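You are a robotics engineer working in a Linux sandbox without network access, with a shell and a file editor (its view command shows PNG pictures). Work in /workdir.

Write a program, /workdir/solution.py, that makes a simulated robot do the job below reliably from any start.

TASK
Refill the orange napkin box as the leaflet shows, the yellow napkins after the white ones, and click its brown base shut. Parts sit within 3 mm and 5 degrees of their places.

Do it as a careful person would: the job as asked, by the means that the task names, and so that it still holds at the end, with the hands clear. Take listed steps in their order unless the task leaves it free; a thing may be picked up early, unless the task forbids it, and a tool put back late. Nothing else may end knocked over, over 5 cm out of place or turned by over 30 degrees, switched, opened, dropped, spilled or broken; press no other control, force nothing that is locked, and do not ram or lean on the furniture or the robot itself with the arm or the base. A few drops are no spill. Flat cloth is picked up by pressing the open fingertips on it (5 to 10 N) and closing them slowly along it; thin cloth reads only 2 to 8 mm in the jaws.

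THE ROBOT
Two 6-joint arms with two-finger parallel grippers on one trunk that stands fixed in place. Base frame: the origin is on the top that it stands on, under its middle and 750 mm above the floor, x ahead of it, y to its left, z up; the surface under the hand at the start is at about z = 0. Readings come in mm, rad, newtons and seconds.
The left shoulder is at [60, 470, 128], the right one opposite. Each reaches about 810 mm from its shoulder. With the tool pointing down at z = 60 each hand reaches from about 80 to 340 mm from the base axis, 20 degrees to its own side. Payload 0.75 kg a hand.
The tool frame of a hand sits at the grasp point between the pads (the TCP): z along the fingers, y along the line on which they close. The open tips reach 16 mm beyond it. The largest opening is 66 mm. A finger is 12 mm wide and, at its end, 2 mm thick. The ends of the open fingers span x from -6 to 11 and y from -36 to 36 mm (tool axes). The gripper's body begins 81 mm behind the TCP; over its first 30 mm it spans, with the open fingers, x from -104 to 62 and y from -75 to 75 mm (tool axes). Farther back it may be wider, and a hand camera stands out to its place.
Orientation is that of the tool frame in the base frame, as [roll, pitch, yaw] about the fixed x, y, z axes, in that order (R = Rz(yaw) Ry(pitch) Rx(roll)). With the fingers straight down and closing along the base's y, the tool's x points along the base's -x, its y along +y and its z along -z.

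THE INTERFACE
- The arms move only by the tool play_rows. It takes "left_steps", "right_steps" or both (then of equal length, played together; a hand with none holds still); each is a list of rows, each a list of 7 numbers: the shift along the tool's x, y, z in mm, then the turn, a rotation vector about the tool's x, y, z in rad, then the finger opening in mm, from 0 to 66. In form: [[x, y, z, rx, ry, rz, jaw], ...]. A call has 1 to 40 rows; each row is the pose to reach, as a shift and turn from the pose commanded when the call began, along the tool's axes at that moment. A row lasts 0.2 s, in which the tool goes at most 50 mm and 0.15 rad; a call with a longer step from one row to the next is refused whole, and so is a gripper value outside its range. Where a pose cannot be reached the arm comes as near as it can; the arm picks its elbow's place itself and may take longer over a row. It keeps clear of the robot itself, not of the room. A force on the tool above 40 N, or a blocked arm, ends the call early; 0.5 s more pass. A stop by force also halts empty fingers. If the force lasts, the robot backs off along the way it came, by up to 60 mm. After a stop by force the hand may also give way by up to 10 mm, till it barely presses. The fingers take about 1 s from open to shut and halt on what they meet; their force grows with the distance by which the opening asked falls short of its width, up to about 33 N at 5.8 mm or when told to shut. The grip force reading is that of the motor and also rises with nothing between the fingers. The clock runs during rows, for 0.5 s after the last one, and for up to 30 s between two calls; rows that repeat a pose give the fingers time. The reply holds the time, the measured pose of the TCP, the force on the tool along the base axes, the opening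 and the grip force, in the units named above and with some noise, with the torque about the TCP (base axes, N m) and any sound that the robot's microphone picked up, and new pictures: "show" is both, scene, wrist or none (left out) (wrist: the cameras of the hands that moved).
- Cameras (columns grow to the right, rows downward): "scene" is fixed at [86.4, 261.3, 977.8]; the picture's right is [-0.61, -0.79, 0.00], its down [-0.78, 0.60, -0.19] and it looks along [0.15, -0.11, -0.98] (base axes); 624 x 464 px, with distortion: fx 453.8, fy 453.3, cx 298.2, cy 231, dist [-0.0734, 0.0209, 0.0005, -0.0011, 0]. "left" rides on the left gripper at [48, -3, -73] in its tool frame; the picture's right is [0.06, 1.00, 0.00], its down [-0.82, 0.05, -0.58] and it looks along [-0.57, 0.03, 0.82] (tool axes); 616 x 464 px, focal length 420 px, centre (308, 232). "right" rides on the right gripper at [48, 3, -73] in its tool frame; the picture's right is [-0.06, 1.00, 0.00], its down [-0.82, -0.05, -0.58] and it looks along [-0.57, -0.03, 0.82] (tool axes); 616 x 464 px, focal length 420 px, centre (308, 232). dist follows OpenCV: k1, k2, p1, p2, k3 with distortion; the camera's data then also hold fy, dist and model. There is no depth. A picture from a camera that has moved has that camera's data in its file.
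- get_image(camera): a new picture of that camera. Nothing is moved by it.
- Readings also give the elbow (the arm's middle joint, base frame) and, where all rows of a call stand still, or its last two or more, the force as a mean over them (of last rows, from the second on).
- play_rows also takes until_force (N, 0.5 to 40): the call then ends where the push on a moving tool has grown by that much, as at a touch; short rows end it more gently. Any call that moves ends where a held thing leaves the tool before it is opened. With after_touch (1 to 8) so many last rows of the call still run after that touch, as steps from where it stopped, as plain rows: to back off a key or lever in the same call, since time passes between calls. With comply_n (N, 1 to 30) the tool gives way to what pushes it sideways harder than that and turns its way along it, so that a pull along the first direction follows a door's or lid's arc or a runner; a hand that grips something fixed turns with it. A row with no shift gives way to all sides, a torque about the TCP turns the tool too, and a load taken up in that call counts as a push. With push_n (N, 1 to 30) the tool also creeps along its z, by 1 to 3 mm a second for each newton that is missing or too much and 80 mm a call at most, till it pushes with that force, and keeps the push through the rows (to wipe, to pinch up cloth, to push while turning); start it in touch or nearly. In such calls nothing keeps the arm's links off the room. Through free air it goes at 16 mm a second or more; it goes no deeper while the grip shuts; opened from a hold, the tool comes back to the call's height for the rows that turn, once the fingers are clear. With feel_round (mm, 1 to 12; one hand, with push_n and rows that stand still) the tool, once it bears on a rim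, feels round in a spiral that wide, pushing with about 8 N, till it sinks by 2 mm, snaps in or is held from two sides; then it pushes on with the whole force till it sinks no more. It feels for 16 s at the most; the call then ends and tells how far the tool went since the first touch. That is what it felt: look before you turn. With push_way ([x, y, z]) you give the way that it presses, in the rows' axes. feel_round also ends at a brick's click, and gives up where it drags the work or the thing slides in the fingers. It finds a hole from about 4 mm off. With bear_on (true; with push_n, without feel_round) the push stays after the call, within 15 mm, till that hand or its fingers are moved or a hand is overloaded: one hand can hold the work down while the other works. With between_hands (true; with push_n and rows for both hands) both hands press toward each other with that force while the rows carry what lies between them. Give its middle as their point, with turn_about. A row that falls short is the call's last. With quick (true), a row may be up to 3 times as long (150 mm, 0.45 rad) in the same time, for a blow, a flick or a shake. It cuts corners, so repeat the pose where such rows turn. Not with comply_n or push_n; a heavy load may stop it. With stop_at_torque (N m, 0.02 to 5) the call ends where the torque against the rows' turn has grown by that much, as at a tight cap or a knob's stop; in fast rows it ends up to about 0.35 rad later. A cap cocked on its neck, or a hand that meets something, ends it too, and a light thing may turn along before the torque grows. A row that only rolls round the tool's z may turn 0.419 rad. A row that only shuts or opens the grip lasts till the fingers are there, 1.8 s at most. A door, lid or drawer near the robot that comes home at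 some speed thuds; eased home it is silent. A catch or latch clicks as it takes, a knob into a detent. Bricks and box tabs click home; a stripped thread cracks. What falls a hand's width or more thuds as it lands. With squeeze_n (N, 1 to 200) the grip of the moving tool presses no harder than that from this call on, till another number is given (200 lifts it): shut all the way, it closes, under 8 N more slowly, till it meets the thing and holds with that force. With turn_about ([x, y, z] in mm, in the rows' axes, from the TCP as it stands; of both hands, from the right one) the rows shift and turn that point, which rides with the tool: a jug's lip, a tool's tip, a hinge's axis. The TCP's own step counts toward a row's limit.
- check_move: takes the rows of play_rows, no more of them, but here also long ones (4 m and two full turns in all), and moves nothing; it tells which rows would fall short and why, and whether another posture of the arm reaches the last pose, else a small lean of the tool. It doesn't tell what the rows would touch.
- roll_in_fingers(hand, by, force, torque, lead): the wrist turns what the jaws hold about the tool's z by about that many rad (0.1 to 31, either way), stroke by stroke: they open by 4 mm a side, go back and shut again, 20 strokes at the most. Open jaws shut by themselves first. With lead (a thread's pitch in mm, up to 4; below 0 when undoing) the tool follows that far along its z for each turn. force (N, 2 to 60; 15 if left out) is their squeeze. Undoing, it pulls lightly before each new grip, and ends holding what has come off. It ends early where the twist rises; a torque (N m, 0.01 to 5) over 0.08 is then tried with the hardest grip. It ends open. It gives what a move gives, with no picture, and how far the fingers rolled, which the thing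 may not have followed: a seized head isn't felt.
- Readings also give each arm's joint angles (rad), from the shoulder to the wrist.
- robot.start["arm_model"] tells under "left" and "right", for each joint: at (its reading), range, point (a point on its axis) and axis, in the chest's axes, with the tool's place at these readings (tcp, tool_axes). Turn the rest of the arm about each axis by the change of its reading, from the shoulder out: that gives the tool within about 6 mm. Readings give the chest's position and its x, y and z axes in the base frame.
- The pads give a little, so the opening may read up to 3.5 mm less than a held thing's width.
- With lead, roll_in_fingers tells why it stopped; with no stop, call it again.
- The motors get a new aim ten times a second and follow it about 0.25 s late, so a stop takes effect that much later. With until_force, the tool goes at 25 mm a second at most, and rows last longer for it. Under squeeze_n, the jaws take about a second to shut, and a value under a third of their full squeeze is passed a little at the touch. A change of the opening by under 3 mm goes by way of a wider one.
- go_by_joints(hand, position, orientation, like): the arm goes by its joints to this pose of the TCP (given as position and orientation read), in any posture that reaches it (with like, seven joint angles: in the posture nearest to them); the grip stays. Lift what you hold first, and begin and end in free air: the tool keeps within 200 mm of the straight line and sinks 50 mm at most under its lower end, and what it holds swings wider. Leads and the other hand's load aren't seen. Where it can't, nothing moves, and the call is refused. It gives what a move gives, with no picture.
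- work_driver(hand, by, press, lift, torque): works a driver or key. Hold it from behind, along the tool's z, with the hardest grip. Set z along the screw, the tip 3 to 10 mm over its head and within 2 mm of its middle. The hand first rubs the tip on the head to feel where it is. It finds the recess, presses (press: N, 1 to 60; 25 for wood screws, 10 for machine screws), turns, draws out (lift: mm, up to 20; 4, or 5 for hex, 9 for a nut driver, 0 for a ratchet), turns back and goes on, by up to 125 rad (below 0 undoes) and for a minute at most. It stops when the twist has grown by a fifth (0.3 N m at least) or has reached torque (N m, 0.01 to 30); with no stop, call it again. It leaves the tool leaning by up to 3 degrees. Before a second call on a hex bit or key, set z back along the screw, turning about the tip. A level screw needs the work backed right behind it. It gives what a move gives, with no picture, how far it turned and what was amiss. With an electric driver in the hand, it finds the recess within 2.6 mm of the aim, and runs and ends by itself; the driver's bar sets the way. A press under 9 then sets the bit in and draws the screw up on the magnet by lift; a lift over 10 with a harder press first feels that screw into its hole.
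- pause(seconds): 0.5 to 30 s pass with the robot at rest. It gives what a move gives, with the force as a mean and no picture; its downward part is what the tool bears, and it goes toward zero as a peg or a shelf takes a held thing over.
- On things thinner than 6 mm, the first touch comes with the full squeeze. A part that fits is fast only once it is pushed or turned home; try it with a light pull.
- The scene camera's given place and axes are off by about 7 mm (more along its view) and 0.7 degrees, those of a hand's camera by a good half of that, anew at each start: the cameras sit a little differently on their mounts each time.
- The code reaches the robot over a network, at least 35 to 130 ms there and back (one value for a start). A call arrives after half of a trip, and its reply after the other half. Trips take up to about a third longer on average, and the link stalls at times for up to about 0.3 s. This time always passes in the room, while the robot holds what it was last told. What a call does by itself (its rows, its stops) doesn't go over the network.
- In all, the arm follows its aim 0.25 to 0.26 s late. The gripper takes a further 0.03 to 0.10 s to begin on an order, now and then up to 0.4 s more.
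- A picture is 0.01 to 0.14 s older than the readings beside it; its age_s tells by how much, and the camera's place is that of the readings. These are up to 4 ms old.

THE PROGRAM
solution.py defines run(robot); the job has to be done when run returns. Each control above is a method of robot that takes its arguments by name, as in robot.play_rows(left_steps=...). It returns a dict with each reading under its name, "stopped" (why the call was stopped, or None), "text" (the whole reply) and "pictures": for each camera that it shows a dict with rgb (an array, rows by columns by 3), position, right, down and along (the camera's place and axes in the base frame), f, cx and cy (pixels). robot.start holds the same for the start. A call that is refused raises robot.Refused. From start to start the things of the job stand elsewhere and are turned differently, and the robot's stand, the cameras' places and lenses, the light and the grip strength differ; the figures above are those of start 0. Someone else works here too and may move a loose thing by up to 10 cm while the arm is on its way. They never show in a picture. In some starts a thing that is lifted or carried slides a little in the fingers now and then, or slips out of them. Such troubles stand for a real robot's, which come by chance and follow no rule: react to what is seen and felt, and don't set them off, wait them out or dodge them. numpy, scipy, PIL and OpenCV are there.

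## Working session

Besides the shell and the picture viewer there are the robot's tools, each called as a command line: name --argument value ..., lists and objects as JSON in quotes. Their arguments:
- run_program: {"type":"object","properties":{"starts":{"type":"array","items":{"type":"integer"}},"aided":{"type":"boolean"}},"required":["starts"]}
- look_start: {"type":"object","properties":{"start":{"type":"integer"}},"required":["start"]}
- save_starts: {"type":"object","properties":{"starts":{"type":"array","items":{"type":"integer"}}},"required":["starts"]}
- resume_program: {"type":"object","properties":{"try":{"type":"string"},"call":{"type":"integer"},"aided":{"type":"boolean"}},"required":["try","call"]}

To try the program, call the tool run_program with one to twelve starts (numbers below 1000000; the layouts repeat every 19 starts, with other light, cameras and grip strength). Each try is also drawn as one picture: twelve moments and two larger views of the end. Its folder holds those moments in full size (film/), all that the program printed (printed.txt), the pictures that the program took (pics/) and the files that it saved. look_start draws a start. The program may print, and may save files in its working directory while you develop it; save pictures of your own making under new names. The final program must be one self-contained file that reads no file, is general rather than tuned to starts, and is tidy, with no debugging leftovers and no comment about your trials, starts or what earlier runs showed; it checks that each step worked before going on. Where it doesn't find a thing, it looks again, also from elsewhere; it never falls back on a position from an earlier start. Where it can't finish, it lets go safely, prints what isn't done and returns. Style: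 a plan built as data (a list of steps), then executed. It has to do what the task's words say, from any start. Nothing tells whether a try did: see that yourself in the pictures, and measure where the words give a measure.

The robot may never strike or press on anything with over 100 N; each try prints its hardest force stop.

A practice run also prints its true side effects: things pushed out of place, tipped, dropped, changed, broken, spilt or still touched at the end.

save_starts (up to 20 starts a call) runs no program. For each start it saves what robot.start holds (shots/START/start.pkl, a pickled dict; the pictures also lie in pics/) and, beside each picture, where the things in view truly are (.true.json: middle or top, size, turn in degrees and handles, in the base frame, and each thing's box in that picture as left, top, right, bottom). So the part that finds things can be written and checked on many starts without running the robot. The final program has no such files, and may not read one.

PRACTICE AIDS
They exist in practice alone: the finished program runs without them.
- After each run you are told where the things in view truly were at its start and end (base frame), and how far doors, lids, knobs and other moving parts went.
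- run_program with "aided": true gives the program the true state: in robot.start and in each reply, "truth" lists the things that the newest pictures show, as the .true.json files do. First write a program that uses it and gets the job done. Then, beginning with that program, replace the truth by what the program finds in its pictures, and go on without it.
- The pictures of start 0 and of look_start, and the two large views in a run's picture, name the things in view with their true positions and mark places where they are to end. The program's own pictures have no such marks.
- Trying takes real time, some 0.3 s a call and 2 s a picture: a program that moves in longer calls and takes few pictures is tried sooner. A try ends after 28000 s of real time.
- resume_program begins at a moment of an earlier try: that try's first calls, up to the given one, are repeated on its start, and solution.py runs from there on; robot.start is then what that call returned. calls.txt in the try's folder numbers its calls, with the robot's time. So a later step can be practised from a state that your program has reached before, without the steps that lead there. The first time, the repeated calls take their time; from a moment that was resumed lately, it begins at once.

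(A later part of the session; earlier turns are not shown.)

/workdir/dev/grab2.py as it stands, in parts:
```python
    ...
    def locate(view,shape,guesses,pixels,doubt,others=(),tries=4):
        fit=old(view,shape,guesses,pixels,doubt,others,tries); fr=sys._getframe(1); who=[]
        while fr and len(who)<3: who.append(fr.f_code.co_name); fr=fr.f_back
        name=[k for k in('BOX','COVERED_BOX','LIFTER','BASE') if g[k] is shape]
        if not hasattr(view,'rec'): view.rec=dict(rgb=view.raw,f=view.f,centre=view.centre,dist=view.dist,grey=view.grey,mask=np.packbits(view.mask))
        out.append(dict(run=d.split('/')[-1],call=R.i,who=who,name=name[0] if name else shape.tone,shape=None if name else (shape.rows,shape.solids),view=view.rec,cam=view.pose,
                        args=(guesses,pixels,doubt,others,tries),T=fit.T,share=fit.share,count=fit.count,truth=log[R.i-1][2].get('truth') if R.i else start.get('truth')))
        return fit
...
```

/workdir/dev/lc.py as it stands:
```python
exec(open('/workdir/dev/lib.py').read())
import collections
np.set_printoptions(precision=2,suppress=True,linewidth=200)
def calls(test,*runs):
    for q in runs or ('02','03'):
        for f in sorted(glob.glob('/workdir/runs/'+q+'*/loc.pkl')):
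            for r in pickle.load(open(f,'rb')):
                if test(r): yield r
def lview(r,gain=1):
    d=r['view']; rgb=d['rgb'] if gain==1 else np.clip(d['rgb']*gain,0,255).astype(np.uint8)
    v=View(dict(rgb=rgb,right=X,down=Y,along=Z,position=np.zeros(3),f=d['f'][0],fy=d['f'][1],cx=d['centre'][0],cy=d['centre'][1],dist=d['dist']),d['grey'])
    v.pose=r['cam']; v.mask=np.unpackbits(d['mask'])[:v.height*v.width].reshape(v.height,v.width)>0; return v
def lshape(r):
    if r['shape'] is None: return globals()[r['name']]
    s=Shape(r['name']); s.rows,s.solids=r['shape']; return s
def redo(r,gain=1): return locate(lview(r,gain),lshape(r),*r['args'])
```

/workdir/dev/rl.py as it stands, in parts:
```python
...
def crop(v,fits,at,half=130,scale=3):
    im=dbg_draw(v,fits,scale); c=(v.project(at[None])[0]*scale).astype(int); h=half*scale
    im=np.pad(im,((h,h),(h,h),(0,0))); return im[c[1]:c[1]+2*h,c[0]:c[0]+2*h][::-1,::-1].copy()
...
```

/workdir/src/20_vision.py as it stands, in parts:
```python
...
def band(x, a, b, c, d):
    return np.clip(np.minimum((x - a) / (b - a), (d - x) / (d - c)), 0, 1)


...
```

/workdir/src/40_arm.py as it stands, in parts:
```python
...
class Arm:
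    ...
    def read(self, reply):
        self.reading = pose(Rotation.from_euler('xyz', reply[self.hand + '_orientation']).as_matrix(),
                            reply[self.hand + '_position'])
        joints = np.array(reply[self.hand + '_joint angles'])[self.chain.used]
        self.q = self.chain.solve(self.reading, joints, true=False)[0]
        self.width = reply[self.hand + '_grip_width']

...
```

```bash
cd /workdir && grep -E "STEP|MEASURE|truth white|  dab" runs/029_start427/dbg.txt | head -24 | cut -c1-150; python3 - <<'EOF'
from PIL import Image
import glob
fs=[glob.glob(f'runs/029_start427/fit_*c{c:03d}.jpg')[0] for c in (63,73,80)]+[glob.glob('runs/029_start426/fit_*c130.jpg')[0]]
W=Image.new('RGB',(1600,1100))
for i,f in enumerate(fs): W.paste(Image.open(f).crop((220,130,1020,680)),(i%2*800,i//2*550))
W.save('v/a.png')
EOF
```

```text
[0] STEP find the orange box and the refill board
[8] STEP lay the first white wad in the box
[33] MEASURE 0.77 1.0 58.0 [-1.8  1.1 -0.1] [-0.1 -0.1  0. ] box moved [-0.2 -0.2  1.1] [0.8 0.1 0. ]
[33]    truth white napkin wad rel [0. 2. 9.] yaw -1.0 tilt 180 box [211.0, -47.0, 30.0] 10.0
[33] STEP lay the second white wad in the box
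[63] MEASURE 0.72 1.0 66.0 [-2.  -1.4  0.1] [ 0.1 -0.2 -0.2] box moved [-0.3  0.2 -0. ] [0.6 0.2 0.1]
[63]    truth white napkin wad rel [-2.  2. 23.] yaw -1.0 tilt 180 box [211.0, -47.0, 30.0] 10.0
[63]    truth white napkin wad rel [0. 2. 9.] yaw -1.0 tilt 180 box [211.0, -47.0, 30.0] 10.0
[69]   dab [2.8 0.2 0. ] [-0.7 -1.9 -3.5] [2.6, 2.1, 8.9]
[73] MEASURE 0.56 0.7 46.0 [-4.5 -1.5  0.1] [ 0.2  0.2 -0. ] box moved [ 0.4  1.3 -1.8] [-1.5  0.   0. ]
[73]    truth white napkin wad rel [-1.  1. 23.] yaw 0.0 tilt 180 box [211.0, -46.0, 30.0] 9.0
[73]    truth white napkin wad rel [1. 1. 9.] yaw 0.0 tilt 180 box [211.0, -46.0, 30.0] 9.0
[76]   dab [ 8.5  0.4 -0.1] [-0.8 -2.2 -4. ] [1.7, 0.4, 7.7]
[80] MEASURE 0.56 0.76 48.0 [-0.8 -0.9  0.2] [-0.1  0.1  0.5] box moved [ 0.8 -1.4  0.2] [-0.3 -0.  -0.3]
[80]    truth white napkin wad rel [ 0. -3. 23.] yaw 0.0 tilt 180 box [212.0, -47.0, 30.0] 9.0
[80]    truth white napkin wad rel [ 1. -3.  9.] yaw 0.0 tilt 180 box [212.0, -47.0, 30.0] 9.0
[80] STEP lay the yellow wad in the box
[107] MEASURE 0.87 1.0 72.0 [-2.1 -0.4 -0.1] [ 0.1 -0.1 -0.2] box moved [ 0.1 -0.4  0.9] [0.5 0.2 0.1]
[107]    truth white napkin wad rel [ 0. -3. 23.] yaw 0.0 tilt 180 box [212.0, -47.0, 30.0] 9.0
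[107]    truth white napkin wad rel [ 1. -2.  9.] yaw 0.0 tilt 180 box [212.0, -47.0, 30.0] 9.0
[113]   dab [2.8 0.5 0. ] [-0.7 -1.8 -3.5] [-1.4, -1.6, 3.1]
[117] MEASURE 0.86 0.98 70.5 [-0.   0.7 -0.1] [ 0.  -0.2 -0. ] box moved [ 0.3  0.6 -0. ] [ 0.1  0.  -0.1]
[117]    truth white napkin wad rel [ 0. -3. 23.] yaw 0.0 tilt 180 box [212.0, -46.0, 30.0] 9.0
[117]    truth white napkin wad rel [ 2. -3.  9.] yaw 0.0 tilt 180 box [212.0, -46.0, 30.0] 9.0
```

View /workdir/v/a.png

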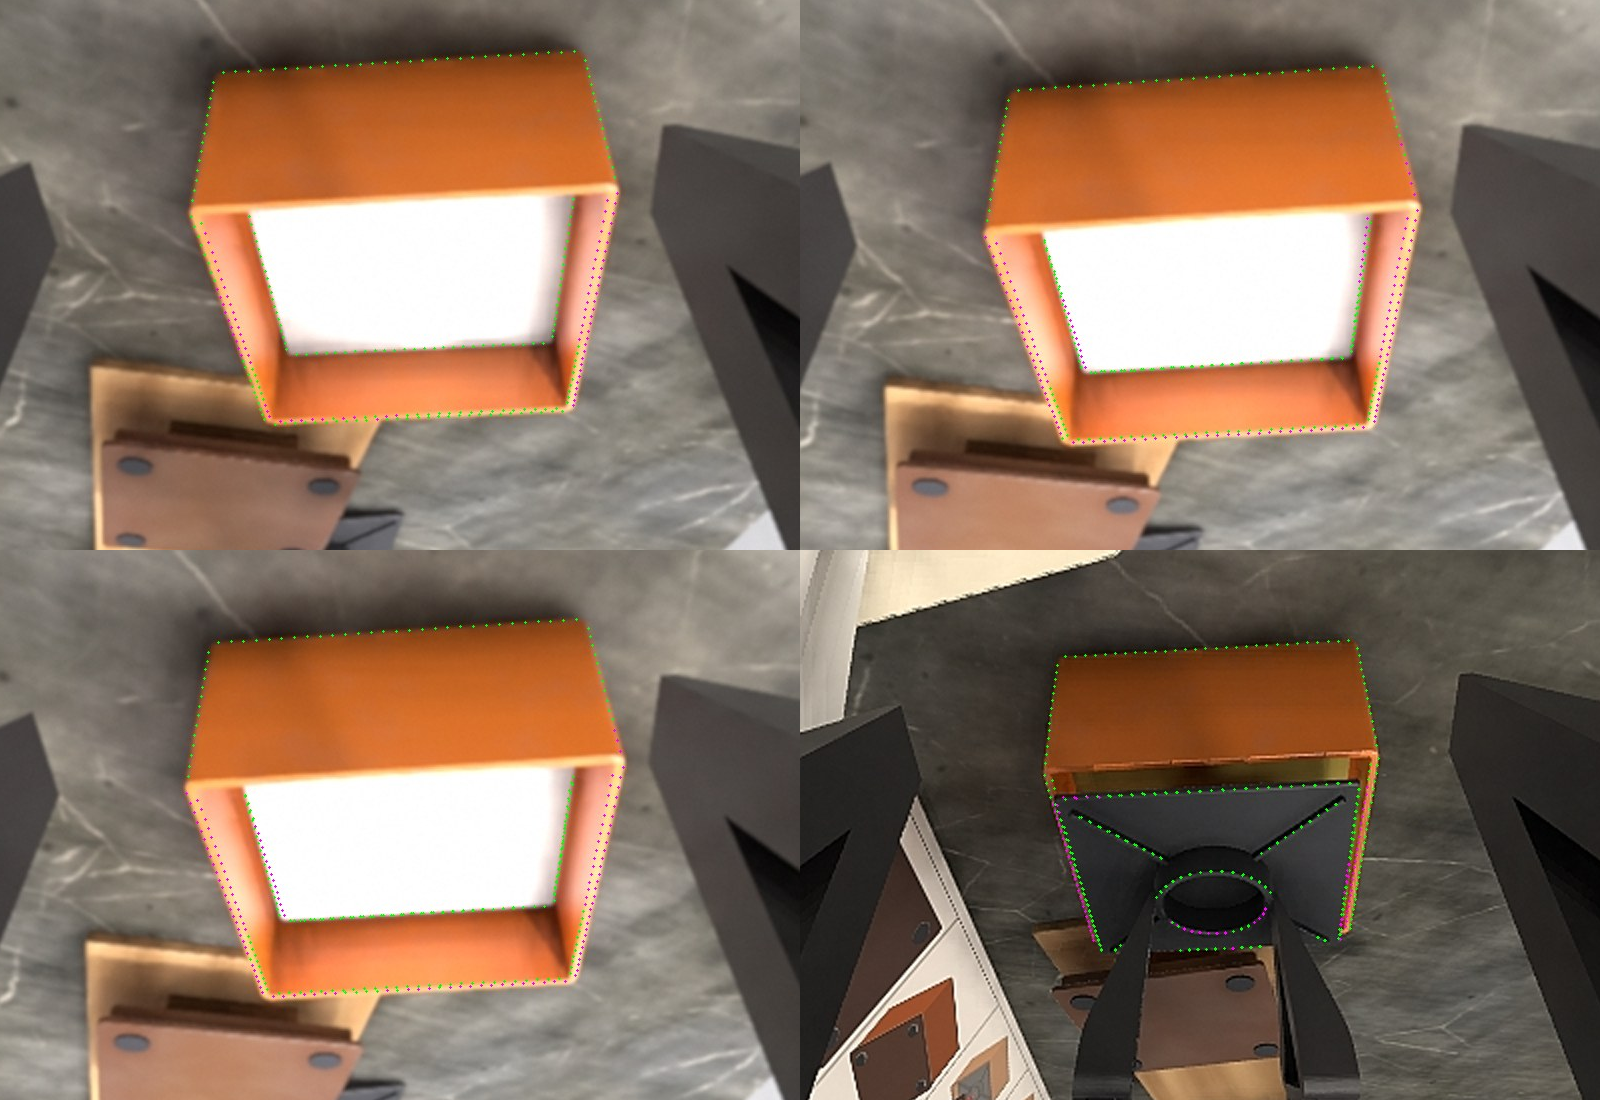

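```bash
cd /workdir && export OMP_NUM_THREADS=1 OPENBLAS_NUM_THREADS=1; python3 dev/grab.py 029 >/dev/null 2>&1; cat > /tmp/t.py <<'EOF'
exec(open('/workdir/dev/lc.py').read())
P=list(calls(lambda r:r['name']=='pale')); N=list(calls(lambda r:r['name']=='yellow' and r['who'][0]=='find'))
for r in N: r['name']='pale'
def light(v):
    plain=(np.abs(v.a)<.15)&(np.abs(v.b)<.25)&(v.bright>45)&~v.mask
    return np.median(v.bright[plain])
L=np.array([light(lview(r)) for r in P]); print('light',np.percentile(L,[0,10,50,90,100]))
def test(name,f,gain=1):
    out=[]
    for data in (P[::2]+[r for r in P if '423' in r['run']],N[::2]):
        S=[];moved=0
        for r in data:
            v=lview(r,gain); v.cache['pale']=f(v).astype(np.float32); fit=locate(v,lshape(r),*r['args']); S.append(fit.share)
            moved+=abs(np.linalg.norm(fit.T[:3,3]-r['T'][:3,3]))>8 and r['share']>.35 and r['who'][0]=='pick'
        out.append((np.percentile(S,[0,5,25,50,100]),moved))
    print(name,gain,'true',out[0],'false',out[1][0][3:],flush=True)
def hue(v): return band(v.a, -.13, -.08, .08, .14) * band(v.b, -.2, -.13, .08, .16)
test('now',lambda v:hue(v)*band(v.bright,45,85,300,400))
for lo,hi in ((.7,1.2),(.9,1.4),(1.0,1.6)):
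    test((lo,hi),lambda v:hue(v)*band(v.bright/light(v),lo,hi,30,40))
EOF
time python3 /tmp/t.py
```

```text
light [ 61.67  68.97  80.39 105.12 137.68]
now 1 true (array([0.16, 0.2 , 0.56, 0.68, 0.99]), np.int64(0)) false [0.27 0.3 ]
(0.7, 1.2) 1 true (array([0.55, 0.63, 0.73, 0.8 , 1.  ]), np.int64(0)) false [0.28 0.31]
(0.9, 1.4) 1 true (array([0.53, 0.62, 0.73, 0.83, 0.99]), np.int64(0)) false [0.27 0.31]
(1.0, 1.6) 1 true (array([0.42, 0.54, 0.65, 0.75, 0.95]), np.int64(0)) false [0.27 0.31]
real	1m2.043s
user	1m2.853s
sys	0m7.444s
```

```bash
cd /workdir && wc -l src/*.py && cat src/10_geometry.py src/20_vision.py
```

```text
  102 src/10_geometry.py
  275 src/20_vision.py
   57 src/30_things.py
  289 src/40_arm.py
   82 src/45_routes.py
  330 src/50_job.py
  257 src/60_parts.py
   49 src/70_plan.py
 1441 total
"""Refill the orange napkin box: two white wads, the yellow wad, the lifter plate, then the snap base.

The left hand carries the parts. The right hand's camera watches them against the box, so every
placement is steered by what is seen and not by the arms' own readings. Lengths are in mm.
"""
from itertools import product

import cv2
import numpy as np
from scipy.spatial.transform import Rotation

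X, Y, Z = np.eye(3)
DEG = np.pi / 180


class Trouble(Exception):
    """A step did not work out."""


# ---------------------------------------------------------------- poses

def unit(v):
    v = np.asarray(v, float)
    return v / (np.linalg.norm(v, axis=-1, keepdims=True) + 1e-12)


def turn(vector):
    return cv2.Rodrigues(np.asarray(vector, float))[0]


def turn_of(R):
    return Rotation.from_matrix(R).as_rotvec()


def pose(R=None, p=(0, 0, 0)):
    T = np.eye(4)
    T[:3, :3] = np.eye(3) if R is None else R
    T[:3, 3] = p
    return T


def shift(x=0.0, y=0.0, z=0.0):
    return pose(p=(x, y, z))


def spin(axis, angle):
    return pose(turn(axis * angle))


def inv(T):
    return pose(T[:3, :3].T, -T[:3, :3].T @ T[:3, 3])


def place(T, points):
    return np.asarray(points, float) @ T[:3, :3].T + T[:3, 3]


def gap(A, B):
    """Shift and rotation vector that take pose B to pose A."""
    return np.r_[A[:3, 3] - B[:3, 3], turn_of(A[:3, :3] @ B[:3, :3].T)]


def nudged(T, d):
    return pose(turn(d[3:]) @ T[:3, :3], T[:3, 3] + d[:3])


def axes(z, x):
    z = unit(z)
    x = unit(x - z * np.dot(x, z))
    return np.column_stack([x, np.cross(z, x), z])


def heading(angle):
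    return np.array([np.cos(angle), np.sin(angle), 0.0])


def yaw_of(T):
    return np.arctan2(T[1, 0], T[0, 0])


def level(x, y, z, yaw):
    return pose(turn(Z * yaw), (x, y, z))


def tilt_of(T):
    return np.arccos(np.clip(T[2, 2], -1, 1))


def levelled(T):
    """The nearest level pose."""
    return pose(turn(np.cross(T[:3, 2], Z) / np.sinc(tilt_of(T) / np.pi)) @ T[:3, :3], T[:3, 3])


def quarters(T):
    return [T @ spin(Z, k * np.pi / 2) for k in range(4)]


def squared_to(T, yaw):
    """The pose of a square thing, turned by quarters so that its x axis is nearest to that yaw."""
    return T @ spin(Z, np.round((yaw - yaw_of(T)) / (np.pi / 2)) * np.pi / 2)


# ---------------------------------------------------------------- pictures

def band(x, a, b, c, d):
    return np.clip(np.minimum((x - a) / (b - a), (d - x) / (d - c)), 0, 1)


# Soft colour classes over log(red / green), log(green / blue) and brightness.
TONES = {
    'orange': lambda a, b, v: band(a + np.maximum(v - 150, 0) / 700, .36, .48, 1.4, 1.7) * band(b, .1, .25, 3, 4),
    'brown': lambda a, b, v: band(a, .05, .11, .42, .5) * band(a - b, .03, .09, .3, .4),
    'yellow': lambda a, b, v: band(a, -.1, 0, .33, .45) * band(b - a, .25, .45, 3, 4),
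    'white': lambda a, b, v: (band(a, -.2, -.1, .22, .38) * band(b, -.3, -.2, .35, .55)
                              * band(v, 30, 70, 300, 400)),
    'pale': lambda a, b, v: (band(a, -.13, -.08, .08, .14) * band(b, -.2, -.13, .08, .16)
                             * band(v, 45, 85, 300, 400)),
    'dark': lambda a, b, v: (band(a, -.25, -.15, .12, .22) * band(b, -.3, -.2, .15, .3)
                             * band(v, -9, -1, 90, 140)),
}


def sample(image, uv):
    uv = np.asarray(uv, np.float32)
    grid = uv.reshape(len(uv), -1, 2)
    out = cv2.remap(image, grid[..., 0], grid[..., 1], cv2.INTER_LINEAR, borderMode=cv2.BORDER_REPLICATE)
    return out.reshape(uv.shape[:-1] + image.shape[2:])


class View:
    """A picture with its camera. `grey` is the camera's colour cast, `mask` hides the own fingers."""

    def __init__(self, picture, grey=None):
        R = np.column_stack([picture['right'], picture['down'], picture['along']])
        self.pose = pose(Rotation.from_matrix(R).as_matrix(), picture['position'])
        self.f = np.array([picture['f'], picture.get('fy', picture['f'])])
        self.centre = np.array([picture['cx'], picture['cy']])
        self.dist = np.asarray(picture.get('dist', np.zeros(5)), float)
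        self.raw = picture['rgb']  #D
        self.rgb = cv2.GaussianBlur(picture['rgb'].astype(np.float32), (0, 0), .7)
        self.height, self.width = self.rgb.shape[:2]
        logs = np.log(self.rgb + 6)
        a, b = logs[..., 0] - logs[..., 1], logs[..., 1] - logs[..., 2]
        self.bright = self.rgb.max(2)
        if grey is None:
            plain = (np.abs(a) < .2) & (np.abs(b) < .3) & (self.bright > 45) & (self.bright < 200)
            grey = float(np.median(a[plain])), float(np.median(b[plain]))
        self.grey, self.a, self.b = grey, a - grey[0], b - grey[1]
        self.mask = np.zeros((self.height, self.width), bool)
        self.cache = {}

    @property
    def eye(self):
        return self.pose[:3, 3]

    def tone(self, name):
        if name not in self.cache:
            self.cache[name] = TONES[name](self.a, self.b, self.bright).astype(np.float32)
        return self.cache[name]

    def project(self, points):
        c = place(inv(self.pose), points)
        x = c[..., :2] / np.maximum(c[..., 2:], 1)
        if self.dist.any():
            k1, k2, p1, p2, k3 = self.dist
            u, v, r = x[..., :1], x[..., 1:], np.minimum((x * x).sum(-1, keepdims=True), 2)
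            x = x * (1 + r * (k1 + r * (k2 + r * k3))) + np.concatenate(
                [2 * p1 * u * v + p2 * (r + 2 * u * u), p1 * (r + 2 * v * v) + 2 * p2 * u * v], -1)
        return x * self.f + self.centre

    def shows(self, uv):
        seen = (uv > 3).all(1) & (uv[:, 0] < self.width - 4) & (uv[:, 1] < self.height - 4)
        px = uv[seen].round().astype(int)
        seen[seen] = ~self.mask[px[:, 1], px[:, 0]]
        return seen

    def edge_maps(self, tone):
        """Half-size maps, for 16 edge directions, of outlines of that colour and of edges within it."""
        if (tone, 'edges') not in self.cache:
            gx, gy = cv2.Sobel(self.rgb, -1, 1, 0) / 4, cv2.Sobel(self.rgb, -1, 0, 1) / 4
            xx, xy, yy = (gx * gx).sum(2), (gx * gy).sum(2), (gy * gy).sum(2)
            full = np.sqrt(xx + yy) + 1e-3
            strength = full / (full + 4 + .08 * self.bright) * ~self.mask
            maps = []
            for angle in np.arange(16) * np.pi / 8:
                c, s = float(np.cos(angle)), float(np.sin(angle))
                share = (xx * c * c + 2 * xy * c * s + yy * s * s) / (full * full)
                inner, outer = (cv2.warpAffine(self.tone(tone), np.float32([[1, 0, d * c], [0, 1, d * s]]),
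                                               (self.width, self.height)) for d in (2.5, -2.5))
                edge = strength * share * share * share * inner
                maps.append([cv2.GaussianBlur(cv2.dilate(m, np.ones((5, 5))), (0, 0), 1.5)[::2, ::2]
                             for m in (edge * (1 - .85 * outer), edge)])
            self.cache[tone, 'edges'] = np.array(maps, np.float32)
        return self.cache[tone, 'edges']


# ---------------------------------------------------------------- shapes, and fitting them to pictures

# Kinds of edges: the thing's colour lies only inside, at least inside, only outside, or outside a brighter ridge.
OUTLINE, CREASE, SPOT, RIDGE = range(4)


class Shape:
    """Points along a thing's edges (with the normals of the faces that meet there) and its solid blocks."""

    def __init__(self, tone):
        self.tone, self.rows, self.solids = tone, np.zeros((0, 14)), []

    def add(self, point, along, face1, face2, radius=0.0, kind=OUTLINE):
        self.rows = np.vstack([self.rows, np.r_[point, along, face1, face2, radius, kind]])

    def block(self, half, low, high, top=None, bottom=None, corner=None, kind=OUTLINE):
        """A square block; top, bottom and corner are the radii of those edges (None leaves them out)."""
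        span = np.linspace(3.5 - half, half - 3.5, int(half / 2))
        for quarter in range(4):
            out = heading(quarter * np.pi / 2)
            along = np.cross(Z, out)
            for radius, z, face in ((top, high, Z), (bottom, low, -Z)):
                for u in span if radius is not None else ():
                    self.add(out * half + along * u + Z * z - (out + face) * radius, along, out, face,
                             radius, kind)
            for z in np.arange(low + 3, high - 2, 4) if corner is not None else ():
                self.add((out + along) * (half - corner) + Z * z, Z, out, along, corner, kind)
        self.solids.append(((-half, -half, low), (half, half, high)))
        return self

    def ridges(self, out, spots, z, side=1, yaw=0.0):
        """Four straight ridges, a quarter turn apart, that far out from the middle."""
        for quarter in range(4):
            way = heading(yaw + quarter * np.pi / 2)
            for u in spots:
                self.add(way * out + np.cross(Z, way) * u + Z * z, np.cross(Z, way), side * way, Z, 0, RIDGE)
        return self

    def circle(self, middle, radius, count, kind, side=1):
        for angle in np.arange(count) * 2 * np.pi / count:
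            out = heading(angle)
            self.add(np.add(middle, out * radius), np.cross(Z, out), side * out, Z, 0, kind)
        return self


def behind(points, eye, solids, T, margin=0.0):
    """Which points are hidden from the eye by blocks that stand at pose T."""
    points = place(inv(T), points)
    ray = place(inv(T), eye) - points + 1e-9
    hidden = np.zeros(len(points), bool)
    for low, high in solids:
        a, b = (np.subtract(low, margin) - points) / ray, (np.add(high, margin) - points) / ray
        hidden |= np.maximum(np.minimum(a, b).max(1), 0) < np.minimum(np.maximum(a, b).min(1), 1)
    return hidden


def visible_edges(view, shape, T, others=()):
    """The shape's edge points that show: their kinds, places, pixels and outward directions in the picture."""
    rows = shape.rows
    points, radius, kind = place(T, rows[:, :3]), rows[:, 12:13], rows[:, 13]
    along, face1, face2 = (rows[:, k:k + 3] @ T[:3, :3].T for k in (3, 6, 9))
    sight = unit(view.eye - points)
    front1, front2 = (face1 * sight).sum(1) > 0, (face2 * sight).sum(1) > 0
    rim = (front1 != front2)[:, None]
    out = unit(np.cross(along, sight))
    out *= np.sign((out * np.where(rim, face1 + face2, face1)).sum(1))[:, None]
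    points = points + np.where(rim, out, unit(face1 + face2)) * radius
    keep = np.where(kind == RIDGE, front1 & front2, rim[:, 0] | ((kind != OUTLINE) & front2))
    keep &= ~behind(points + (face1 + face2) * (.3 + .45 * radius), view.eye, shape.solids, T)
    for solids, where in others:
        keep &= ~behind(points, view.eye, solids, where, 1.2)
    uv = view.project(points)
    normal = unit((view.project(points + along) - uv)[:, ::-1] * [1, -1])
    normal *= np.sign(((view.project(points + out) - uv) * normal).sum(1))[:, None]
    keep &= view.shows(uv)
    return kind[keep], points[keep], uv[keep], normal[keep]


def nearest_edges(view, tone, kind, uv, normal, reach):
    """For each point, how many pixels outward the best matching edge lies, and how clear it is."""
    steps = np.arange(-reach - 3, reach + 4)
    line = uv[:, None] + steps[:, None] * normal[:, None]
    aside = normal[:, None, ::-1] * [1, -1]
    colour = (sample(view.rgb, line - aside) + sample(view.rgb, line + aside)) / 2
    slope = np.linalg.norm(colour[:, 2:] - colour[:, :-2], axis=2)
    before, here, after = slope[:, 1:-3], slope[:, 2:-2], slope[:, 3:-1]
    match = sample(view.tone(tone), line)
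    inner, outer = match[:, :-6], match[:, 6:]
    match = np.choose(kind.astype(int)[:, None], [inner * (1 - .85 * outer), inner, outer * (1 - .85 * inner),
                                                  outer * (colour[:, 2:-4] - colour[:, 4:-2]).sum(2).clip(0, 1)])
    score = here / (here + 4 + .08 * colour[:, 3:-3].max(2)) * match * ((here >= before) & (here > after))
    if tone == 'orange':        # at the rim's inner edge the orange grows outward, at an outline it fades
        warmth = colour[..., 0] - colour[..., 2]
        score *= (kind != OUTLINE)[:, None] | (warmth[:, 4:-2] < warmth[:, 2:-4])
    steps = steps[3:-3]
    best = np.arange(len(uv)), (score * np.exp(-.6 * (steps / reach) ** 2)).argmax(1)
    bend = np.minimum(before[best] - 2 * here[best] + after[best], -1e-6)
    return steps[best[1]] + np.clip(.5 * (before[best] - after[best]) / bend, -.5, .5), score[best]


class Fit:
    """A pose, the share of the shape's visible edges that the picture confirms, and how many those are."""

    def __init__(self, T, share=0.0, count=0.0):
        self.T, self.share, self.count = T, share, count

    @property
    def merit(self):
        return self.share * self.count / (self.count + 12)


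def refine(view, shape, T, doubt, others=(), prior=None, reaches=(9, 6, 4, 3, 2, 2)):
    """Pull a pose onto the picture's edges; `doubt` (3 shifts, 3 turns) ties it to the prior pose."""
    prior, tie = T if prior is None else prior, np.diag(1 / np.square(doubt))
    for reach in reaches:
        kind, points, uv, normal = visible_edges(view, shape, T, others)
        if len(uv) < 10:
            return Fit(T)
        offset, score = nearest_edges(view, shape.tone, kind, uv, normal, reach)
        clear = np.clip((score - .15) / .35, 0, 1)
        G = np.stack([((view.project(points + a / 10) - uv) * normal).sum(1) * 10 for a in (X, Y, Z)], 1)
        J, step, pull = np.hstack([G, np.cross(points - T[:3, 3], G)]), np.zeros(6), tie @ gap(prior, T)
        for width in np.array([1, .5, .3, .25]) * reach:
            weighted = J.T * (clear / (1 + ((offset - J @ step) / width) ** 2) ** 2)
            step = np.linalg.solve(weighted @ J + tie, weighted @ offset + pull)
        T = nudged(T, step)
    confirmed = clear * (np.abs(offset - J @ step) < 1)
    fit = Fit(T, confirmed.mean(), confirmed.sum())
    fit.dots = uv + normal * (J @ step)[:, None], confirmed  #D
    return fit


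def slide(view, shape, guesses, pixels, others=()):
    """Slide each guessed outline over the picture; gives the poses where they match best, best first."""
    r = int(pixels / 2)
    maps = np.pad(view.edge_maps(shape.tone), ((0, 0), (0, 0), (r, r), (r, r)))
    found = []
    for T in guesses:
        kind, _, uv, normal = visible_edges(view, shape, T, others)
        if len(uv) < 20:
            continue
        sector = (np.round(np.arctan2(normal[:, 1], normal[:, 0]) * 8 / np.pi) + 8 * (kind >= SPOT)) % 16
        votes = np.zeros((2 * r + 1, 2 * r + 1), np.float32)
        for (x, y), k, inner in zip((uv / 2).round().astype(int), sector.astype(int), kind % 2):
            votes += maps[k, int(inner), y:y + 2 * r + 1, x:x + 2 * r + 1]
        y, x = np.unravel_index(votes.argmax(), votes.shape)
        c = place(inv(view.pose), T[:3, 3])
        aside = np.r_[2 * (np.array([x, y]) - r) / view.f * c[2], 0]
        found.append((votes[y, x] / (len(uv) + 15), pose(T[:3, :3], T[:3, 3] + view.pose[:3, :3] @ aside), T))
    return [(T, guess) for _, T, guess in sorted(found, key=lambda f: -f[0])]


def locate(view, shape, guesses, pixels, doubt, others=(), tries=4):
    """The best fit of a shape within so many pixels of the guessed poses."""
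    fits = [refine(view, shape, T, doubt, others, guess)
            for T, guess in slide(view, shape, guesses, pixels, others)[:tries]]
    best = max(fits, key=lambda f: f.merit, default=Fit(guesses[0]))
    dbg_fit(view, shape, best)  #D
    return best


def around(T, lifts=(0,), yaws=(0,), tilts=(0,)):
    """Variants of a pose: lifted by mm, turned and tilted by degrees."""
    return [nudged(T, np.r_[0, 0, z, a * DEG, b * DEG, yaw * DEG])
            for z in lifts for yaw in yaws for a in tilts for b in tilts]


def hunt(view, shape, middle, reach, doubt):
    """Search for a level thing of any yaw within `reach` (x, y) of a point at its height."""
    cell = np.linalg.norm(middle - view.eye) / 6
    xs, ys = (np.linspace(-r, r, 2 * int(np.ceil(r / cell)) + 1)[1::2] for r in reach)
    guesses = [level(*(middle + [x, y, 0]), yaw * DEG) for x in xs for y in ys for yaw in range(0, 90, 9)]
    return locate(view, shape, guesses, view.f[0] / 5, doubt, tries=8)


def find_near(view, shape, T):
    """Search for a level thing that should be at pose T, but may have been moved."""
    fit = locate(view, shape, around(T, (-15, 0, 15), (-8, 0, 8), (-4, 4)), 130, [40, 40, 25, .1, .1, .2])
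    if fit.share < .65:
        fit = max(fit, hunt(view, shape, T[:3, 3], (110, 110), [60, 60, 15, .1, .1, .2]), key=lambda f: f.merit)
    return fit
```

```bash
cd /workdir && cat src/30_things.py src/40_arm.py
```

```text
# ---------------------------------------------------------------- the things of the job

RIM, INSIDE, FLOOR = 60.0, 55.5, 2.5    # box: height, half its inner width, its floor's thickness
WAD_HALF, WAD_THICK = 52.5, 14.0
BOARD, PEDESTAL = 8.0, 38.0             # heights on which the lifter and the base's flange lie
FLANGE, SKIRT, SKIRT_DEPTH = 59.5, 55.0, 8.0
RING, RING_TOP = 22.5, 14.3
RACK_MIDDLE, RACK_HALF = np.array([284, 0, 25]), np.array([70, 42, 25])     # from the pedestal's foot
RACK = [(RACK_MIDDLE - RACK_HALF, RACK_MIDDLE + RACK_HALF * [1, 1, .5])]
STANDING = pose(axes(X, -Z), Z * 61) @ shift(z=-WAD_THICK / 2)      # a wad in the rack: its own x points down

BOX = Shape('orange').block(58, 0, RIM, top=.35, bottom=1.7, corner=3.1).ridges(55.6, range(-52, 53, 4), RIM, -1)
# Blur displaces the rim's thin inner lines, so measuring goes by the outline alone.
BOX_OUTLINE = Shape('orange').block(58, 0, RIM, top=.2, bottom=2.2, corner=3.1)
COVERED_BOX = (Shape('orange').block(58, 0, RIM - 2.2, bottom=1.7, corner=3.1)
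               .block(58, 0, RIM - 2.2, top=0, kind=SPOT).block(FLANGE, RIM, RIM + 3.5))
LIFTER = (Shape('dark').block(52, 0, 2, top=.3, kind=CREASE)
          .circle(Z * RING_TOP, RING, 36, RIDGE).circle(Z * RING_TOP, 19.7, 36, RIDGE, -1)
          .ridges(.8, range(27, 64, 4), 5, 1, np.pi / 4).ridges(-.8, range(27, 64, 4), 5, -1, np.pi / 4)
          .block(18, 2, RING_TOP - .5))
BASE = Shape('brown').block(FLANGE, 0, 3.5, top=.7, bottom=.7).block(SKIRT, -SKIRT_DEPTH, 0, bottom=.4)
for foot in range(4):
    BASE.circle(heading((foot + .5) * np.pi / 2) * 62.3 + Z * 5, 8, 32, SPOT)

# The inner face of a fully open finger, in the tool's frame.
FINGER = np.array([[17.1, 53.4, -26], [9.4, 33, 16.5], [-.8, 33, 16.3], [-16.4, 37.2, -26]])


def near_walls(view, box):
    """The walls that can hide what lies in the box: those that the camera sees from outside."""
    return [([((57, -58, 0), (58, 58, RIM + 1))], T) for T in quarters(box) if place(inv(T), view.eye)[0] > INSIDE]


def finger_outlines(eye):
    """The open fingers' edges as a shape, for a camera at that place in the tool's frame."""
    shape = Shape('dark')
    for corners in (FINGER, FINGER * [1, -1, 1]):
        for a, b in zip(corners, corners[1:]):
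            for point in a + np.linspace(.08, .92, int(np.linalg.norm(b - a) / 1.2))[:, None] * (b - a):
                sight = unit(eye - point)
                out = unit(np.cross(b - a, sight))
                out *= np.sign(out @ (point - corners.mean(0)))
                shape.add(point, unit(b - a), unit(out + sight), unit(out - sight), kind=CREASE)
    return shape


def finger_mask(view):
    """The pixels that the open fingers cover, for a view posed in the tool's frame."""
    mask = np.zeros((view.height, view.width), np.uint8)
    for corners in (FINGER, FINGER * [1, -1, 1]):
        uv = view.project(corners)
        uv[[0, 3]] = uv[[1, 2]] + unit(uv[[0, 3]] - uv[[1, 2]]) * 900
        cv2.fillPoly(mask, [uv.round().astype(np.int32)], 1)
    return cv2.dilate(mask, np.ones((9, 9))) > 0


# ---------------------------------------------------------------- the arms

# Points on the outside of a hand, in the tool's frame: fingertips, rail, camera mounts and wrist.
HAND = np.array([[4, y, 16] for y in (-35, 35)]
                + [[x, y, z] for x in (-35, 0, 35) for y in (-75, 0, 75) for z in (-81, -111)]
                + [[x, y, z] for x in (-104, 62) for y in (-25, 25) for z in (-81, -135)]
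                + [[x, y, z] for x in (-35, 35) for y in (-35, 35) for z in (-170, -225)], float)

TIPS = shift(4.3, 0, 16.4)      # the middle between the fingertips

RUN_UP = np.array([8, 16, 16, 10, 10, 10]) / 1000           # turns after which the joints slide evenly
SOFTNESS = np.array([5, 3.5, 3.5, 15, 15, 15]) / 1000       # rad for each N m


def hand_blocks(width):
    """Blocks that enclose the hand at that opening, in the tool's frame."""
    blocks = [((-104, -75, -140), (62, 75, -81))]
    for x, out, low, high in (((-8, 16), 13, -10, 18), ((-22, 24), 31, -81, -10)):
        near, far = width / 2 - 2, width / 2 + out
        blocks += [((x[0], near, low), (x[1], far, high)), ((x[0], -far, low), (x[1], -near, high))]
    return blocks


class Chain:
    """An arm's six joints. `offsets` are the joints' reading errors, as far as they turn the tool."""

    def __init__(self, start, hand):
        model = start['arm_model'][hand]
        chest = pose(np.transpose(start['chest axes']), start['chest position'])
        self.used = np.any(model['axis'], axis=1)
        self.zero = np.array(model['at'])[self.used]
        self.low, self.high = np.array(model['range'])[self.used].T
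        self.axis = unit(np.array(model['axis'])[self.used] @ chest[:3, :3].T)
        self.point = place(chest, model['point'])[self.used]
        tip = chest @ pose(np.transpose(model['tool_axes']), model['tcp'])
        self.tip = pose(Rotation.from_matrix(tip[:3, :3]).as_matrix(), tip[:3, 3])
        self.offsets = np.zeros(6)

    def forward(self, q):
        """The tool's pose as it reads, and the joints' axes and places."""
        R, p, axis, point = np.eye(3), np.zeros(3), np.zeros((6, 3)), np.zeros((6, 3))
        for k, angle in enumerate(q - self.zero):
            axis[k], point[k] = R @ self.axis[k], R @ self.point[k] + p
            R = R @ turn(self.axis[k] * angle)
            p = point[k] - R @ self.point[k]
        return pose(R, p) @ self.tip, axis, point

    def tool(self, q, true=True):
        """The tool's pose, with or without the offsets, and its Jacobian."""
        T, axis, point = self.forward(q)
        sweep = np.cross(axis, T[:3, 3] - point)
        if true:
            turned, axis, _ = self.forward(q + self.offsets)
            T[:3, :3] = turned[:3, :3]
        return T, np.hstack([sweep, axis]).T

    def solve(self, T, q, true=True, limited=True):
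        """Joint angles near q that give the pose, and by how many mm they miss it."""
        scale, slack = np.repeat([1.0, 200.0], 3), np.repeat([-.03, -.03 if limited else 9], 3)
        for _ in range(30):
            reached, J = self.tool(q, true)
            miss = gap(T, reached) * scale
            if np.linalg.norm(miss) < .05:
                break
            J = J * scale[:, None]
            step = np.linalg.solve(J.T @ J + 16 * np.eye(6), J.T @ miss)
            q = np.clip(q + step / max(1, np.abs(step).max() / .5), self.low - slack, self.high + slack)
        return q, np.linalg.norm(miss)

    def posture(self, T):
        """Joint angles for a pose. The wrist is always bent the same way, so it never passes its straight posture."""
        wrist = T[:3, 3] - 200 * T[:3, 2] - self.point[1]
        q = np.array([np.arctan2(wrist[1], wrist[0]) * np.sign(self.axis[0, 2]), 0, 1.5, 0, .8, 0])
        q[5] = turn_of(self.forward(q)[0][:3, :3].T @ T[:3, :3])[2] * np.sign(self.axis[5] @ self.tip[:3, 2])
        q = self.solve(T, q, limited=False)[0]
        if q[4] < 0:
            q = q * [1, 1, 1, 1, -1, 1] + np.array([0, 0, 0, 1, 0, 1]) * np.pi
        return self.solve(T, np.clip((q + np.pi) % (2 * np.pi) - np.pi, self.low, self.high))[0]

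    def levers(self, q):
        """The lever of the hand's weight about each joint, in units of 100 mm."""
        T, axis, point = self.forward(q)
        return np.cross(axis, place(T, (-10, 0, -100)) - point)[:, 2] / 100


class Drag:
    """How far each joint's command must lead it: sag under the hand's weight, and friction. Learnt on the way."""

    def __init__(self, chain):
        self.chain = chain
        self.terms = np.array([[0, 0, 3, 0], [8, 6.5, 5, 2.6], [-7, 0, 2, 1.2],
                               [0, 7, 1.5, 2], [0, 10, 3, 0], [0, 0, 2.5, 0]]) / 1000
        self.doubt = np.array([np.diag(np.square(np.array(d) / 1000)) for d in (
            [1, 0, 1, 0], [4, 1.5, 3, .7], [4, 1, 2, .5], [2, 3, 1, 1], [2, 3, 1, 1], [2, 0, 1, 0])])

    def factors(self, q, way):
        lever = self.chain.levers(q)
        return np.column_stack([np.ones(6), lever, way, way * np.abs(lever)])

    def lead(self, q, way=np.zeros(6)):
        return (self.terms * self.factors(q, way)).sum(1)

    def learn(self, q, lead, way):
        for k in np.flatnonzero(way):
            P, H = self.doubt[k], self.factors(q, way)[k]
            surprise = lead[k] - H @ self.terms[k]
            if abs(surprise) < .04:
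                P[0, 0] += 1e-6
                gain = P @ H / (H @ P @ H + 1.5e-6)
                self.terms[k] += gain * surprise
                P -= np.outer(gain, H @ P)


class Arm:
    """One arm with its hand and camera. It drives each joint past its friction to make it arrive."""

    def __init__(self, robot, hand):
        self.robot, self.hand, self.chain = robot, hand, Chain(robot.start, hand)
        self.jaw, self.heard, self.partner = 66.0, '', None
        self.offset_doubt = np.diag(np.square(np.array([1, 1, 1, 3, 2, 3]) * DEG))
        self.drag = Drag(self.chain)
        self.read(robot.start)
        self.command = self.reading
        self.fit_camera(robot.start['pictures'][hand])

    def take(self, reply):
        """Note the reply to a move. The resting arm creeps, so its readings are renewed too."""
        self.reply = reply
        self.heard += ' '.join(line for line in reply['text'].splitlines() if line.startswith('heard'))
        self.read(reply)
        self.partner.read(reply)

    def read(self, reply):
        self.reading = pose(Rotation.from_euler('xyz', reply[self.hand + '_orientation']).as_matrix(),
                            reply[self.hand + '_position'])
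        joints = np.array(reply[self.hand + '_joint angles'])[self.chain.used]
        self.q = self.chain.solve(self.reading, joints, true=False)[0]
        self.width = reply[self.hand + '_grip_width']

    @property
    def tool(self):
        return self.chain.tool(self.q)[0]

    def body(self, q, load=()):
        """Points on the hand, on what it carries (tool frame) and along the forearm."""
        T, _, joints = self.chain.forward(q)
        return np.vstack([place(T, np.vstack([HAND, *load])), np.linspace(joints[2], joints[4], 6)])

    def fit_camera(self, picture):
        """Find where the camera sits on the hand from the outline of the open fingers."""
        view = View(picture)
        view.pose = inv(self.reading) @ view.pose
        fit = locate(view, finger_outlines(view.eye), [shift(x, 0, z) for x in (-6, 0, 6) for z in range(-15, 16, 3)],
                     40, [5, 5, 5, .003, .003, .003], tries=16)
        dbg(self.hand, 'fingers', fit.share, d6(gap(fit.T, np.eye(4))))  #D
        view.pose = self.mount = inv(fit.T) @ view.pose if fit.share > .3 else view.pose
        self.grey, self.mask = view.grey, finger_mask(view)

    def view(self):
        view = View(self.robot.get_image(camera=self.hand)['pictures'][self.hand], self.grey)
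        view.pose, view.mask = self.tool @ self.mount, self.mask
        return view

    def learn_turn(self, seen, true, doubt):
        """A thing was seen at one pose and truly stands turned like the other: correct the joint offsets."""
        in_tool, J = inv(self.tool) @ seen, self.chain.tool(self.q)[1][3:]
        P = self.offset_doubt + np.eye(6) * (.2 * DEG) ** 2
        gain = P @ J.T @ np.linalg.inv(J @ P @ J.T + np.diag(np.square(doubt)))
        self.chain.offsets = self.chain.offsets + gain @ gap(true, seen)[3:]
        self.offset_doubt = P - gain @ J @ P
        return self.tool @ in_tool

    def play(self, poses, jaws):
        """Send commanded poses as rows."""
        for first in range(0, len(poses), 40):
            steps = [inv(self.command) @ T for T in poses[first:first + 40]]
            rows = [np.r_[S[:3, 3], turn_of(S[:3, :3]), jaw].tolist() for S, jaw in zip(steps, jaws[first:])]
            self.take(self.robot.play_rows(**{self.hand + '_steps': rows}))
            self.command, self.jaw = poses[first + len(rows) - 1], rows[-1][6]
            self.check()

    def check(self):
        if self.reply['stopped']:
            self.command = self.reading
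            self.drag.doubt[:, 0, 0] += 1e-4
            raise Trouble(f'the {self.hand} arm was stopped: {self.reply["stopped"]}')

    def follow(self, path, jaw=None, pace=1.0, free=True):
        """Run along a list of joint angles, then leave the motors at the middle of their friction."""
        knots = np.array([self.q] + list(path))
        tips = [self.chain.forward(q)[0] for q in knots]
        spans = [gap(B, A) for A, B in zip(tips, tips[1:])]
        cost = np.cumsum([0] + [max(np.linalg.norm(d[:3]) / 26, np.linalg.norm(d[3:]) / .08,
                                    np.abs(dq).max() / .15, .8) for d, dq in zip(spans, np.diff(knots, axis=0))])
        rows = cost[-1] / pace
        ramp = min(3.0, max(rows, 1.0))
        times = np.linspace(0, 1, int(np.ceil(rows + ramp)) * 2 + 1)[1::2]
        speed = np.minimum(np.minimum(times, 1 - times) * len(times) / ramp, 1)
        joints = np.array([np.interp(np.cumsum(speed) / speed.sum() * cost[-1], cost, k) for k in knots.T]).T
        ways, way, turned, run = [], np.zeros(6), self.q, self.q
        for q in joints:
            moved = np.abs(q - turned) > .0008
            run = np.where(moved & (np.sign(q - turned) != way), turned, run)
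            way, turned = np.where(moved, np.sign(q - turned), way), np.where(moved, q, turned)
            ways.append(way)
        sent = [q + self.drag.lead(q, way) for q, way in zip(joints, ways[1:] + ways[-1:])]
        poses = []
        for q in sent + sent[-1:] * 2 + [joints[-1] + self.drag.lead(joints[-1])]:
            poses += between(poses[-1] if poses else self.command, self.chain.forward(q)[0], 48, .14)
        jaws = np.interp(range(1, len(poses) + 1), [0, len(sent)], [self.jaw, self.jaw if jaw is None else jaw])
        self.play(poses, jaws)
        if np.linalg.norm(gap(self.reading, tips[-1])[:3]) > 25:
            raise Trouble(f'the {self.hand} arm fell short')
        if free:
            self.drag.learn(self.q, sent[-1] - self.q, way * (np.abs(joints[-1] - run) > .7 * RUN_UP))

    def line(self, *targets):
        """Joint angles along straight lines through these poses."""
        path, q, at = [], self.q, self.tool
        for target in targets:
            for T in between(at, target, 15, .06):
                q, miss = self.chain.solve(T, q)
                if miss > 6:
                    raise Trouble(f'the {self.hand} arm cannot reach {T[:3, 3].round()}')
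                path.append(q)
            at = target
        return path

    def move(self, *targets, **options):
        self.follow(self.line(*targets), **options)
        dbg('  moved', self.hand, d6(gap(self.tool, targets[-1])))  #D

    def settle(self, T, within=np.inf, jaw=None):
        """Arrive at a pose in free air as exactly as the joints allow: each takes a short run-up from above."""
        for _ in range(3):
            path = self.line(T)
            down = np.linalg.lstsq(self.chain.tool(path[-1])[1], [0, 0, -1, 0, 0, 0], rcond=1e-5)[0]
            run_up = RUN_UP * np.where(down < -2e-4, -1, 1)
            self.follow(path[:-2] + [path[-1] - run_up, path[-1] - run_up, path[-1]], jaw)
            dbg('  settled', self.hand, d6(gap(self.tool, T)))  #D
            if np.linalg.norm(gap(self.tool, T)[:3]) < within:
                return

    def swing(self, q, splits=2):
        """Go to a posture by the joints, in free air."""
        sent, like = q + self.drag.lead(q, np.sign(q - self.q) * (np.abs(q - self.q) > .01)), np.zeros(7)
        T, like[self.chain.used] = self.chain.forward(sent)[0], sent
        try:
            self.take(self.robot.go_by_joints(
                hand=self.hand, position=T[:3, 3].tolist(), like=like.tolist(),
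                orientation=Rotation.from_matrix(T[:3, :3]).as_euler('xyz').tolist()))
        except self.robot.Refused as refusal:
            dbg('  refused', refusal)  #D
            if not splits:
                raise Trouble(f'the {self.hand} arm finds no way: {refusal}')
            self.swing((self.q + q) / 2, splits - 1)
            return self.swing(q, splits - 1)
        self.command = T
        dbg('  swing', self.hand, (self.q / DEG).round(), (self.q - q) * 1000, self.reply['time_s'])  #D
        self.check()

    def rest(self):
        """Command the pose in which the arm stands. A slip that stopped the last call may stop this one too."""
        try:
            self.swing(self.q)
        except Trouble:
            self.swing(self.q)

    def wind_up(self):
        """How far the soft joints are wound up for each newton with which the fingertips lean straight down."""
        T, J = self.chain.tool(self.q)
        return SOFTNESS * (J.T @ np.r_[-Z, np.cross(T[:3, :3] @ TIPS[:3, 3], -Z)]) / 1000

    def press(self, force):
        """Lean the fingertips straight down on what they touch, with that many newtons."""
        target = self.chain.forward(self.q + self.drag.lead(self.q) + force * self.wind_up())[0]
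        poses = between(self.command, target, 4, .02) + [target] * 2
        self.play(poses, [self.jaw] * len(poses))

    def grip(self, jaw):
        self.play([self.command] * 2, [jaw] * 2)


def between(A, B, step, angle):
    """Evenly spaced poses from A (left out) to B."""
    d = gap(B, A)
    count = int(max(np.linalg.norm(d[:3]) / step, np.linalg.norm(d[3:]) / angle)) + 1
    return [nudged(A, d * k / count) for k in range(1, count + 1)]
```

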